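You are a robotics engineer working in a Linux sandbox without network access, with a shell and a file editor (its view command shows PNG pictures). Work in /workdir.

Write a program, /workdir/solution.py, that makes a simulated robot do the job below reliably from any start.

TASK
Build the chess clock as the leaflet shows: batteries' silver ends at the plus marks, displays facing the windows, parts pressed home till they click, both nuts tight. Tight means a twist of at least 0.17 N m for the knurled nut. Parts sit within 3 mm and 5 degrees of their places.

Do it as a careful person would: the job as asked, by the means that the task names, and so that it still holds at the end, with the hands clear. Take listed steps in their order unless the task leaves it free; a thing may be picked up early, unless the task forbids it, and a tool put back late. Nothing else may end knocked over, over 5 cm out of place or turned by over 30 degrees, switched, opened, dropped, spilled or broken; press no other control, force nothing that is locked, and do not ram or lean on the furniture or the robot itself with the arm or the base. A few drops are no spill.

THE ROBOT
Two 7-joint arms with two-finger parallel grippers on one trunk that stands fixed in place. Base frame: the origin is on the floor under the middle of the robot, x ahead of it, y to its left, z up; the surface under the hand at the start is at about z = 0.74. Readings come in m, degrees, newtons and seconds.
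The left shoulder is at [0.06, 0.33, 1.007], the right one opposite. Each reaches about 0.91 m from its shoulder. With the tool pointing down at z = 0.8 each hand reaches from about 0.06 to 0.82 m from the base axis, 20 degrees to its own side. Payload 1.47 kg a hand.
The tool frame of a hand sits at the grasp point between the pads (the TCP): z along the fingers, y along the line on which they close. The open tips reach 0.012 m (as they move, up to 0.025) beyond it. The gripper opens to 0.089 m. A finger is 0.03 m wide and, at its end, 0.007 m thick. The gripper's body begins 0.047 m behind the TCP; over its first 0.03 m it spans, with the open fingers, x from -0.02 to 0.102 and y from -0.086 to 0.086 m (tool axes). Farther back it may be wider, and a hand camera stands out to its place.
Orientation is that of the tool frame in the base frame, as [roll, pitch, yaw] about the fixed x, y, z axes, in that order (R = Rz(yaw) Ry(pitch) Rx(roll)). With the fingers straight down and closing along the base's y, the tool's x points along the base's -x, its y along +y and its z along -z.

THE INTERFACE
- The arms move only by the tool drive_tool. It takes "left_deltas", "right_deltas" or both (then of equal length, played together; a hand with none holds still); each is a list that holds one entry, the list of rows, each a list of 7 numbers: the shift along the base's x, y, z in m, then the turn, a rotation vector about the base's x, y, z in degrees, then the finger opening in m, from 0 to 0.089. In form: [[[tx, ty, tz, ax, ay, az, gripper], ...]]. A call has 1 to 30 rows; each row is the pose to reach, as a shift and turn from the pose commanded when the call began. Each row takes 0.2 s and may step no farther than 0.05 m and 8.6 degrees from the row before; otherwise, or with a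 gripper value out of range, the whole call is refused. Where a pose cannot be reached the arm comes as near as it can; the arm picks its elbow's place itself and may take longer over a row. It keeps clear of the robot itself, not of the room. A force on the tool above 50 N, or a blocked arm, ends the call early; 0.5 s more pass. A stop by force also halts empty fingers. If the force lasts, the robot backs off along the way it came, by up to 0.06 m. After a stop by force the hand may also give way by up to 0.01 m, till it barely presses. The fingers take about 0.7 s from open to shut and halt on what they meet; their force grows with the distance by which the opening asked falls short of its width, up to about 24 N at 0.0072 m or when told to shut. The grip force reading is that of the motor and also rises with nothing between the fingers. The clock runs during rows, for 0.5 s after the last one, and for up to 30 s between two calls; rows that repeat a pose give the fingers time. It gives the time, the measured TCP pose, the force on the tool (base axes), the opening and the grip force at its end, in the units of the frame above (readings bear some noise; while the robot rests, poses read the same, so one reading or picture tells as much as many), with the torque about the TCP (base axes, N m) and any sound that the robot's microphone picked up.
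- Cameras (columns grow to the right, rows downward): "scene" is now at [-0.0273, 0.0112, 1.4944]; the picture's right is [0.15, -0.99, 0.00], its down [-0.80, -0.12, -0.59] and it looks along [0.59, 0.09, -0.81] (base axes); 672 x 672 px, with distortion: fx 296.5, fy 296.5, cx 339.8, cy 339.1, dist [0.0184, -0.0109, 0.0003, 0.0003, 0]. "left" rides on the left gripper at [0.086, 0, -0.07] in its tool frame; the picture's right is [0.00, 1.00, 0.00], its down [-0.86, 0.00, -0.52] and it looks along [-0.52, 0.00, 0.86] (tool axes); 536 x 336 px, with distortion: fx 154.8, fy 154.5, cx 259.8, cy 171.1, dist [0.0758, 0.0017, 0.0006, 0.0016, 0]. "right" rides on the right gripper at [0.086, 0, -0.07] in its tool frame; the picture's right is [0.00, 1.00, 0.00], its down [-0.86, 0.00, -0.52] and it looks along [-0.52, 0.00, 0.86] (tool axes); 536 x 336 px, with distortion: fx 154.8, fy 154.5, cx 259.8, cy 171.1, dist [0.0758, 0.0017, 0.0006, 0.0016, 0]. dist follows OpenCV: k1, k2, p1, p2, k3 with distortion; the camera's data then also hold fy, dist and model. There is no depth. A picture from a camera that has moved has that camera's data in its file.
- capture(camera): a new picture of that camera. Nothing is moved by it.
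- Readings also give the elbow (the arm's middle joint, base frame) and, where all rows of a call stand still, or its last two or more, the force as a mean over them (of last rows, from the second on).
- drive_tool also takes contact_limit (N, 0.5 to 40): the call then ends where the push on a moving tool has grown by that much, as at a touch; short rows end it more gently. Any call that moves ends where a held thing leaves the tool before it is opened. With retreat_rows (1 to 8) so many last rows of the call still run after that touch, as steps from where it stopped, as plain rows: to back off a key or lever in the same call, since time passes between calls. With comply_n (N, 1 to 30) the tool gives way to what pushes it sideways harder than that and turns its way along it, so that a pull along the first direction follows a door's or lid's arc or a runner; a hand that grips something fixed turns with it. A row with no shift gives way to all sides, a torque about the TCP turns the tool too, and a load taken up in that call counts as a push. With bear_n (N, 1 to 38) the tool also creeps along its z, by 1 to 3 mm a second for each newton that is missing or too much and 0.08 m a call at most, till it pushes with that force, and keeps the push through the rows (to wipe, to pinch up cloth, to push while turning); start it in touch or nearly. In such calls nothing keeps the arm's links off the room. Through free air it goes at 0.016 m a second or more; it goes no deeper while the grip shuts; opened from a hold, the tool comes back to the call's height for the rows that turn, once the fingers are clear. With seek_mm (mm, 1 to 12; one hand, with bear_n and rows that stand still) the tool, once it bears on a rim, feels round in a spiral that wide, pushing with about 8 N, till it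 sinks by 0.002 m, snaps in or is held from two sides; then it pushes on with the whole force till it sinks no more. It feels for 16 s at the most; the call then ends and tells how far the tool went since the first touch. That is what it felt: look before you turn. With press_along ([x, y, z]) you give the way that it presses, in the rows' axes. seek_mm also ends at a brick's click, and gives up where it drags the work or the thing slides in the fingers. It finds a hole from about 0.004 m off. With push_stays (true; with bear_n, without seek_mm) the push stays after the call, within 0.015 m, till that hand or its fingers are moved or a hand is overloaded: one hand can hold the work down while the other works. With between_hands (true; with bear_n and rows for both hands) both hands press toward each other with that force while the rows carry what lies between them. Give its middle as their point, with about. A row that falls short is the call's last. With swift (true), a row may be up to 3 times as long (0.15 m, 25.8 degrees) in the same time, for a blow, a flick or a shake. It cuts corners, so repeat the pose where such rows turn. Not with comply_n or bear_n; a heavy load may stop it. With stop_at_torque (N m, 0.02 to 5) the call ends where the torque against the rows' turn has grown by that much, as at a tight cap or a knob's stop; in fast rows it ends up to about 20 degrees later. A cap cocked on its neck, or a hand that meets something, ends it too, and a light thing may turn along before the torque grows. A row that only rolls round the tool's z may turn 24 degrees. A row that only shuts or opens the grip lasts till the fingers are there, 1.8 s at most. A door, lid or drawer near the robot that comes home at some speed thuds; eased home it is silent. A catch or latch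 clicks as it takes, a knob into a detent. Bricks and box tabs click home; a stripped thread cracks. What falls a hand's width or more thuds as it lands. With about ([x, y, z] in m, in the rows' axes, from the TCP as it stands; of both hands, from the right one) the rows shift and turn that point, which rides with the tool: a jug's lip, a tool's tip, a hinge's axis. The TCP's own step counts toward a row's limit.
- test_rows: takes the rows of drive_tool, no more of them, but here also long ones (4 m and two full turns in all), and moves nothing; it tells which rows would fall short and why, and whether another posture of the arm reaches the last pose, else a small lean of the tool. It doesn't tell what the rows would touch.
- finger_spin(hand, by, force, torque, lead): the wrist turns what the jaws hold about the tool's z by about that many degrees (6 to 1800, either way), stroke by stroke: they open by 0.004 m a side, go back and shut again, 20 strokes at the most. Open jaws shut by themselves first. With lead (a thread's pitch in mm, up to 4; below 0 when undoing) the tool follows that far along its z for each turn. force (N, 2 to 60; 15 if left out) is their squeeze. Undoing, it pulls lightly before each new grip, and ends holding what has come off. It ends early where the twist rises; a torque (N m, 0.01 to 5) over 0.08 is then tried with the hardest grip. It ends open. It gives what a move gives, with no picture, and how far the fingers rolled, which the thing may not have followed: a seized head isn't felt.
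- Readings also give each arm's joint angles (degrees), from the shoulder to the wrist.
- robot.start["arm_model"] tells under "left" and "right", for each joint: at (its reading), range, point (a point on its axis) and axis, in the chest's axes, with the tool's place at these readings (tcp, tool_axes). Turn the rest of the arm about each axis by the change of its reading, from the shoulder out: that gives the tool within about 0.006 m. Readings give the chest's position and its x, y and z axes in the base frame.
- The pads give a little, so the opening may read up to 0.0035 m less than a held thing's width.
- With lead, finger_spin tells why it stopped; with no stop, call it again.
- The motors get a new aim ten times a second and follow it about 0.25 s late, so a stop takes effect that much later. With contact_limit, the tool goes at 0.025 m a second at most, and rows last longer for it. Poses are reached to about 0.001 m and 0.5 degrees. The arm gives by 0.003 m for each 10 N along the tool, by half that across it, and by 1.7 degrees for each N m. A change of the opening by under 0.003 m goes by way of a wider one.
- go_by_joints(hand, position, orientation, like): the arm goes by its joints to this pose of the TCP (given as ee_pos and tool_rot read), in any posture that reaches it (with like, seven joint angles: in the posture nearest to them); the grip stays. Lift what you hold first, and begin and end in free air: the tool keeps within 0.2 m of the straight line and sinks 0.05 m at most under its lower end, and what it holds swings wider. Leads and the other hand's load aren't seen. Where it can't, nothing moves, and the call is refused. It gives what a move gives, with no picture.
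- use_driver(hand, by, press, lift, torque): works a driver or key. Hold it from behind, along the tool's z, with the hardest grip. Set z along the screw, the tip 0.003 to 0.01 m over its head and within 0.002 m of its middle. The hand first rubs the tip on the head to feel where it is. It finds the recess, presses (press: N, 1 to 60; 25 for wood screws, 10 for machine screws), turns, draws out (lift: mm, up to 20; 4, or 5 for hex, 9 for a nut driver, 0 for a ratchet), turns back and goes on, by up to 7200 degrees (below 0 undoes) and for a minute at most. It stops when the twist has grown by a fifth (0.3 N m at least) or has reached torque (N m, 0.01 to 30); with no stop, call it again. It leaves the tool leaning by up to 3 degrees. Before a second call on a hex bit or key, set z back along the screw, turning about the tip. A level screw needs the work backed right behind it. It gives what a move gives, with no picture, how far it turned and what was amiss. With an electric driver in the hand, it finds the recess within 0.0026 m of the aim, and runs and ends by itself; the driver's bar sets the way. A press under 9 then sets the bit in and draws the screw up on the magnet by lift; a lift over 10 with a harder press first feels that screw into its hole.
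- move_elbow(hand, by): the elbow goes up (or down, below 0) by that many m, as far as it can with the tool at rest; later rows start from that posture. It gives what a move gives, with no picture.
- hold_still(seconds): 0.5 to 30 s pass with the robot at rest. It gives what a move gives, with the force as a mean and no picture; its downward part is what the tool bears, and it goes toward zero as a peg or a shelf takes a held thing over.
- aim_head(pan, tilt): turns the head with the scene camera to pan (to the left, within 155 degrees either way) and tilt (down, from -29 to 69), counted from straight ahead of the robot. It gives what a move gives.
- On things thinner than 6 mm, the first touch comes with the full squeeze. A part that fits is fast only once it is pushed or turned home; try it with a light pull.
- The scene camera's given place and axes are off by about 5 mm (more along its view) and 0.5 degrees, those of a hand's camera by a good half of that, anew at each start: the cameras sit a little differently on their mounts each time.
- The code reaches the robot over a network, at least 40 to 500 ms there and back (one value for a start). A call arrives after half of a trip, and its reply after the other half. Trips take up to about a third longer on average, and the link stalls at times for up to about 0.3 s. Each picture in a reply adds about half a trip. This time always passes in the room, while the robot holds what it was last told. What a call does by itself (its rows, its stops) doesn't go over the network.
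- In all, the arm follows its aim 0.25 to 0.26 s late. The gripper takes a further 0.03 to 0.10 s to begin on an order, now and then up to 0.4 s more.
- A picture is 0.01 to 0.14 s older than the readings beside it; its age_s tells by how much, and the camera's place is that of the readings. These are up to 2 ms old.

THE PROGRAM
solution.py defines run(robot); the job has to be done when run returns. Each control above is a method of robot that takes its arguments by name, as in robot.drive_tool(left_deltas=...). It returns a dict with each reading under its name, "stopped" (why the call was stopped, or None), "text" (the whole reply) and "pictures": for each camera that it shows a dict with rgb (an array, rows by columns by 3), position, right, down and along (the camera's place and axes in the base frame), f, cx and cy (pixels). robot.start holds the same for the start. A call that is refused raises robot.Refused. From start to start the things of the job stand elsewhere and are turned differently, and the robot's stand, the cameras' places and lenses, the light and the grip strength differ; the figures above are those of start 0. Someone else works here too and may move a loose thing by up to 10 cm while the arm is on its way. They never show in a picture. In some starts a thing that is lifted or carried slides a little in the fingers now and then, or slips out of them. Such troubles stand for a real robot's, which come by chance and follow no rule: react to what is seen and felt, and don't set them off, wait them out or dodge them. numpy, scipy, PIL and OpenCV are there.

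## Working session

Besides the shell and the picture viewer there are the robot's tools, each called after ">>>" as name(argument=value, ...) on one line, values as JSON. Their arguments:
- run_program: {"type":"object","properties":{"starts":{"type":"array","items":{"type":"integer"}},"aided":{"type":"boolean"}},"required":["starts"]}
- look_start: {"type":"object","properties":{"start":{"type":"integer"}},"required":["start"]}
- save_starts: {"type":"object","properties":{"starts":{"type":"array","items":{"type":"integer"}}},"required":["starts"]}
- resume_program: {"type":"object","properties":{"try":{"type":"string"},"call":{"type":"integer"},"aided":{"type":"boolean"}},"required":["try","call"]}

Start 0 reads:
t: 0.0
left_ee_pos: [0.4284, 0.4124, 1.0463]
left_tool_rot: [180.0, 0.0, 180.0]
left_ft_force: [0.2, 0.0, -0.1]
left_ft_torque: [0.0, -0.01, 0.02]
left_width: 0.0887
left_grip_force: 0.1
left_joint angles: [-30.1, -20.5, 14.7, 123.7, 5.2, 76.3, 162.5]
left_elbow: [0.0194, 0.2889, 1.2965]
right_ee_pos: [0.5166, 0.0043, 0.9859]
right_tool_rot: [180.0, 0.0, 180.0]
right_ft_force: [-0.7, 0.3, -0.3]
right_ft_torque: [-0.02, 0.02, 0.01]
right_width: 0.0886
right_grip_force: 0.2
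right_joint angles: [17.7, 19.2, 22.2, 90.6, -7.6, 71.7, -138.8]
right_elbow: [0.1891, -0.2666, 1.2682]
chest position: [0.0, -0.0, 1.007]
chest axes: [[1.0, -0.0002, 0.0], [0.0002, 1.0, 0.0], [0.0, 0.0, 1.0]]
head pan, tilt: [8.5, 53.7]
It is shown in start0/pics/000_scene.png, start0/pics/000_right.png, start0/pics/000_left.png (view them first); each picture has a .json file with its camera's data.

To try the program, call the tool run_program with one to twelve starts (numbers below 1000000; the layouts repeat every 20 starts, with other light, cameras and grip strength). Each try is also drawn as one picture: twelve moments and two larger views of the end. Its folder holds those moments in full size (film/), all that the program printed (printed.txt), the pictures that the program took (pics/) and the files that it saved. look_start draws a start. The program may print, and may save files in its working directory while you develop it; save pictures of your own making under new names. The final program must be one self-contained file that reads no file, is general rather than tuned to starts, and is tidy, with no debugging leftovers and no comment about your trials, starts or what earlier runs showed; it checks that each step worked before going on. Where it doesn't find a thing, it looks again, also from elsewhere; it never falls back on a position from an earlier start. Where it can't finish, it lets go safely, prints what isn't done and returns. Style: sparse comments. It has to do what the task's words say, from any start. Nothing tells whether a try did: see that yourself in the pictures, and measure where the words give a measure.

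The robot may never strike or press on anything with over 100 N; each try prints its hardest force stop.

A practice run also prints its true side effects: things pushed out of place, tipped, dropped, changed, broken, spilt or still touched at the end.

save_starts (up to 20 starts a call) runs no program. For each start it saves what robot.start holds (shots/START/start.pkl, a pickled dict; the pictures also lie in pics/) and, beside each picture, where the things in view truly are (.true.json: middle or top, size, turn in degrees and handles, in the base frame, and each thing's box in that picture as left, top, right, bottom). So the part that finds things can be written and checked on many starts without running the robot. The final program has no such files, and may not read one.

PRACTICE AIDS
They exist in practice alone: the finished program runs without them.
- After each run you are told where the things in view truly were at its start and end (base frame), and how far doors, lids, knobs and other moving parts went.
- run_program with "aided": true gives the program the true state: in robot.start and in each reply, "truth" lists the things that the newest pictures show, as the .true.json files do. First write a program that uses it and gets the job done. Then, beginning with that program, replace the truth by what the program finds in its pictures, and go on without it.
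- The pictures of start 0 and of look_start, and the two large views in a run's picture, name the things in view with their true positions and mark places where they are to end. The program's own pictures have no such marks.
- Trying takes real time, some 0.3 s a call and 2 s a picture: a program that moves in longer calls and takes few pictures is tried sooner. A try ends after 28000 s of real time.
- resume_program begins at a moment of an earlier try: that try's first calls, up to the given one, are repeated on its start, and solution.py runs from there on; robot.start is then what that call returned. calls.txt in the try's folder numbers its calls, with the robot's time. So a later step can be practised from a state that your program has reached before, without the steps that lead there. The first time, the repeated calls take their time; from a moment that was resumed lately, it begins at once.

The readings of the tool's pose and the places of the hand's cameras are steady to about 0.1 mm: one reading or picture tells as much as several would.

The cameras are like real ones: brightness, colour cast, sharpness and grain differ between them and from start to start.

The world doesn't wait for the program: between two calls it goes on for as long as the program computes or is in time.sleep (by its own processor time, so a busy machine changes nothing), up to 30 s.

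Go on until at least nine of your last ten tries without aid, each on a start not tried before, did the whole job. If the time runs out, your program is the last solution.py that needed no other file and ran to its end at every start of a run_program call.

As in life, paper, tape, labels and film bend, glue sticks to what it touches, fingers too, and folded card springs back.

```bash
cd /workdir; ls -laR . | head -50; cat start0/pics/*.json; nproc; free -g; python3 -c "import cv2, numpy, scipy; print(cv2.__version__, numpy.__version__, scipy.__version__)"
```

```text
.:
total 16
drwxr-xr-x  4 agent agent 4096 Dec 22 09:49 .
drwxr-xr-x 22 root  root  4096 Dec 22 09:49 ..
drwxr-xr-x  2 agent agent 4096 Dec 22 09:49 pics
drwxr-xr-x  3 agent agent 4096 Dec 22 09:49 start0

./pics:
total 8
drwxr-xr-x 2 agent agent 4096 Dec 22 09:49 .
drwxr-xr-x 4 agent agent 4096 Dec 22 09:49 ..

./start0:
total 12
drwxr-xr-x 3 agent agent 4096 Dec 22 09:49 .
drwxr-xr-x 4 agent agent 4096 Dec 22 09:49 ..
drwxr-xr-x 2 agent agent 4096 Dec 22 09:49 pics

./start0/pics:
total 1080
drwxr-xr-x 2 agent agent   4096 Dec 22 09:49 .
drwxr-xr-x 3 agent agent   4096 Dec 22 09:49 ..
-rw-r--r-- 1 agent agent    270 Jan  1  1970 000_left.json
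-rw-r--r-- 1 agent agent 253990 Jan  1  1970 000_left.png
-rw-r--r-- 1 agent agent    264 Jan  1  1970 000_right.json
-rw-r--r-- 1 agent agent 239684 Jan  1  1970 000_right.png
-rw-r--r-- 1 agent agent    276 Jan  1  1970 000_scene.json
-rw-r--r-- 1 agent agent 581790 Jan  1  1970 000_scene.png
{"position": [0.3423, 0.4128, 1.1165], "right": [0.0008, 1.0, 0.0], "down": [0.8556, -0.0008, 0.5176], "along": [0.5176, -0.0004, -0.8556], "f": 154.8, "cx": 259.8, "cy": 171.1, "fy": 154.5, "dist": [0.0758, 0.0017, 0.0006, 0.0016, 0], "model": "radial", "age_s": 0.039}{"position": [0.4299, 0.005, 1.0557], "right": [0.0001, 1.0, -0.0], "down": [0.8555, -0.0, 0.5179], "along": [0.5179, -0.0, -0.8555], "f": 154.8, "cx": 259.8, "cy": 171.1, "fy": 154.5, "dist": [0.0758, 0.0017, 0.0006, 0.0016, 0], "model": "radial", "age_s": 0.035}{"position": [-0.0273, 0.0112, 1.4944], "right": [0.1473, -0.9891, 0.0], "down": [-0.7968, -0.1187, -0.5924], "along": [0.586, 0.0873, -0.8056], "f": 296.5, "cx": 339.8, "cy": 339.1, "fy": 296.5, "dist": [0.0184, -0.0109, 0.0003, 0.0003, 0], "model": "radial", "age_s": 0.019}2
               total        used        free      shared  buff/cache   available
Mem:               3           0           3           0           0           3
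Swap:              0           0           0
4.12.0 2.3.5 1.16.1
```

View /workdir/start0/pics/000_scene.png

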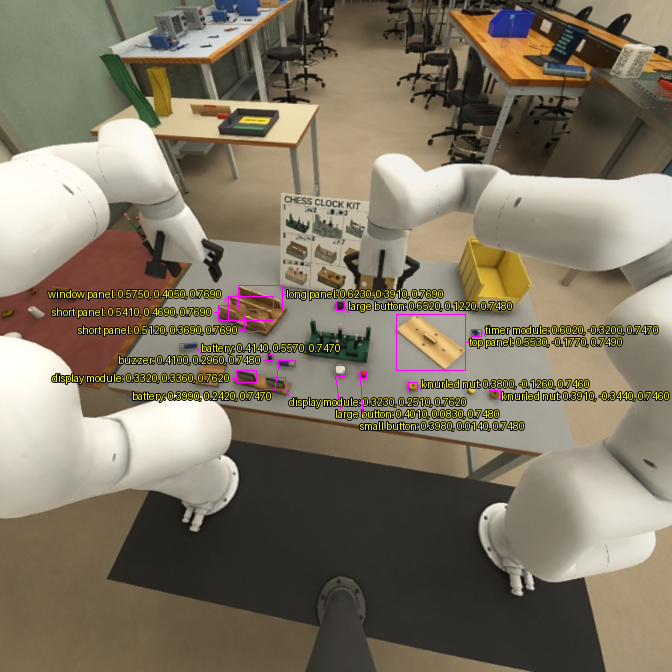

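View /workdir/start0/pics/000_right.png

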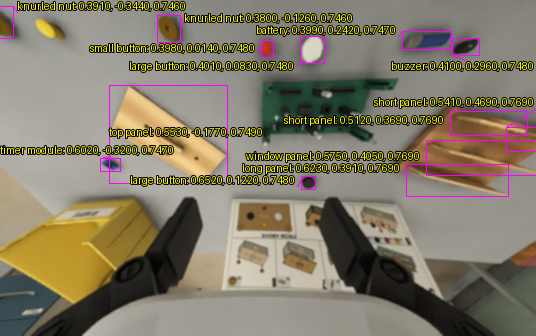

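View /workdir/start0/pics/000_left.png

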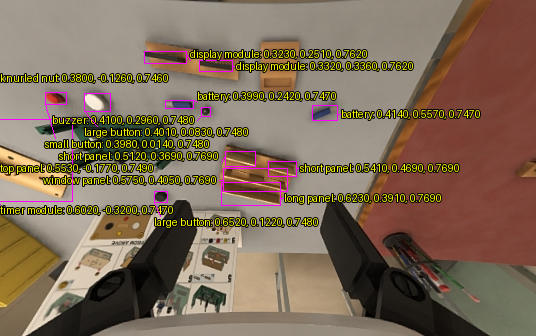

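>>> save_starts(starts=[0,1,2,3,4,5,6,7,8,9,10,11,12,13,14,15,16,17,18,19])

```text
shots/0: start.pkl, pics/000_scene.true.json, pics/000_right.true.json, pics/000_left.true.json
shots/1: start.pkl, pics/000_scene.true.json, pics/000_right.true.json, pics/000_left.true.json
shots/2: start.pkl, pics/000_scene.true.json, pics/000_right.true.json, pics/000_left.true.json
shots/3: start.pkl, pics/000_scene.true.json, pics/000_right.true.json, pics/000_left.true.json
shots/4: start.pkl, pics/000_scene.true.json, pics/000_right.true.json, pics/000_left.true.json
shots/5: start.pkl, pics/000_scene.true.json, pics/000_right.true.json, pics/000_left.true.json
shots/6: start.pkl, pics/000_scene.true.json, pics/000_right.true.json, pics/000_left.true.json
shots/7: start.pkl, pics/000_scene.true.json, pics/000_right.true.json, pics/000_left.true.json
shots/8: start.pkl, pics/000_scene.true.json, pics/000_right.true.json, pics/000_left.true.json
shots/9: start.pkl, pics/000_scene.true.json, pics/000_right.true.json, pics/000_left.true.json
shots/10: start.pkl, pics/000_scene.true.json, pics/000_right.true.json, pics/000_left.true.json
shots/11: start.pkl, pics/000_scene.true.json, pics/000_right.true.json, pics/000_left.true.json
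shots/12: start.pkl, pics/000_scene.true.json, pics/000_right.true.json, pics/000_left.true.json
shots/13: start.pkl, pics/000_scene.true.json, pics/000_right.true.json, pics/000_left.true.json
shots/14: start.pkl, pics/000_scene.true.json, pics/000_right.true.json, pics/000_left.true.json
shots/15: start.pkl, pics/000_scene.true.json, pics/000_right.true.json, pics/000_left.true.json
shots/16: start.pkl, pics/000_scene.true.json, pics/000_right.true.json, pics/000_left.true.json
shots/17: start.pkl, pics/000_scene.true.json, pics/000_right.true.json, pics/000_left.true.json
shots/18: start.pkl, pics/000_scene.true.json, pics/000_right.true.json, pics/000_left.true.json
shots/19: start.pkl, pics/000_scene.true.json, pics/000_right.true.json, pics/000_left.true.json
```

>>> look_start(start=1)

```text
t: 0.0
left_ee_pos: [0.3864, 0.0633, 1.0668]
left_tool_rot: [-179.9, 0.1, -180.0]
left_ft_force: [-0.1, 0.0, 0.3]
left_ft_torque: [0.02, -0.03, 0.01]
left_width: 0.0889
left_grip_force: 0.2
left_joint angles: [37.2, -11.3, 1.8, 112.6, 0.4, 78.6, -141.1]
left_elbow: [0.0545, 0.332, 1.3068]
right_ee_pos: [0.3815, -0.2622, 1.0946]
right_tool_rot: [-180.0, 0.1, 179.9]
right_ft_force: [-0.2, 0.9, 0.0]
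right_ft_torque: [-0.01, 0.03, -0.01]
right_width: 0.0888
right_grip_force: 0.1
right_joint angles: [74.3, -43.5, -40.2, 121.3, -26.5, 94.1, -139.2]
right_elbow: [0.0447, -0.505, 1.2464]
chest position: [-0.0001, -0.0001, 1.0071]
chest axes: [[1.0, -0.0002, 0.0], [0.0002, 1.0, 0.0], [0.0, 0.0, 1.0]]
head pan, tilt: [-14.3, 56.3]
pictures: runs/002_start1/pics/000_scene.png, runs/002_start1/pics/000_right.png, runs/002_start1/pics/000_left.png
```

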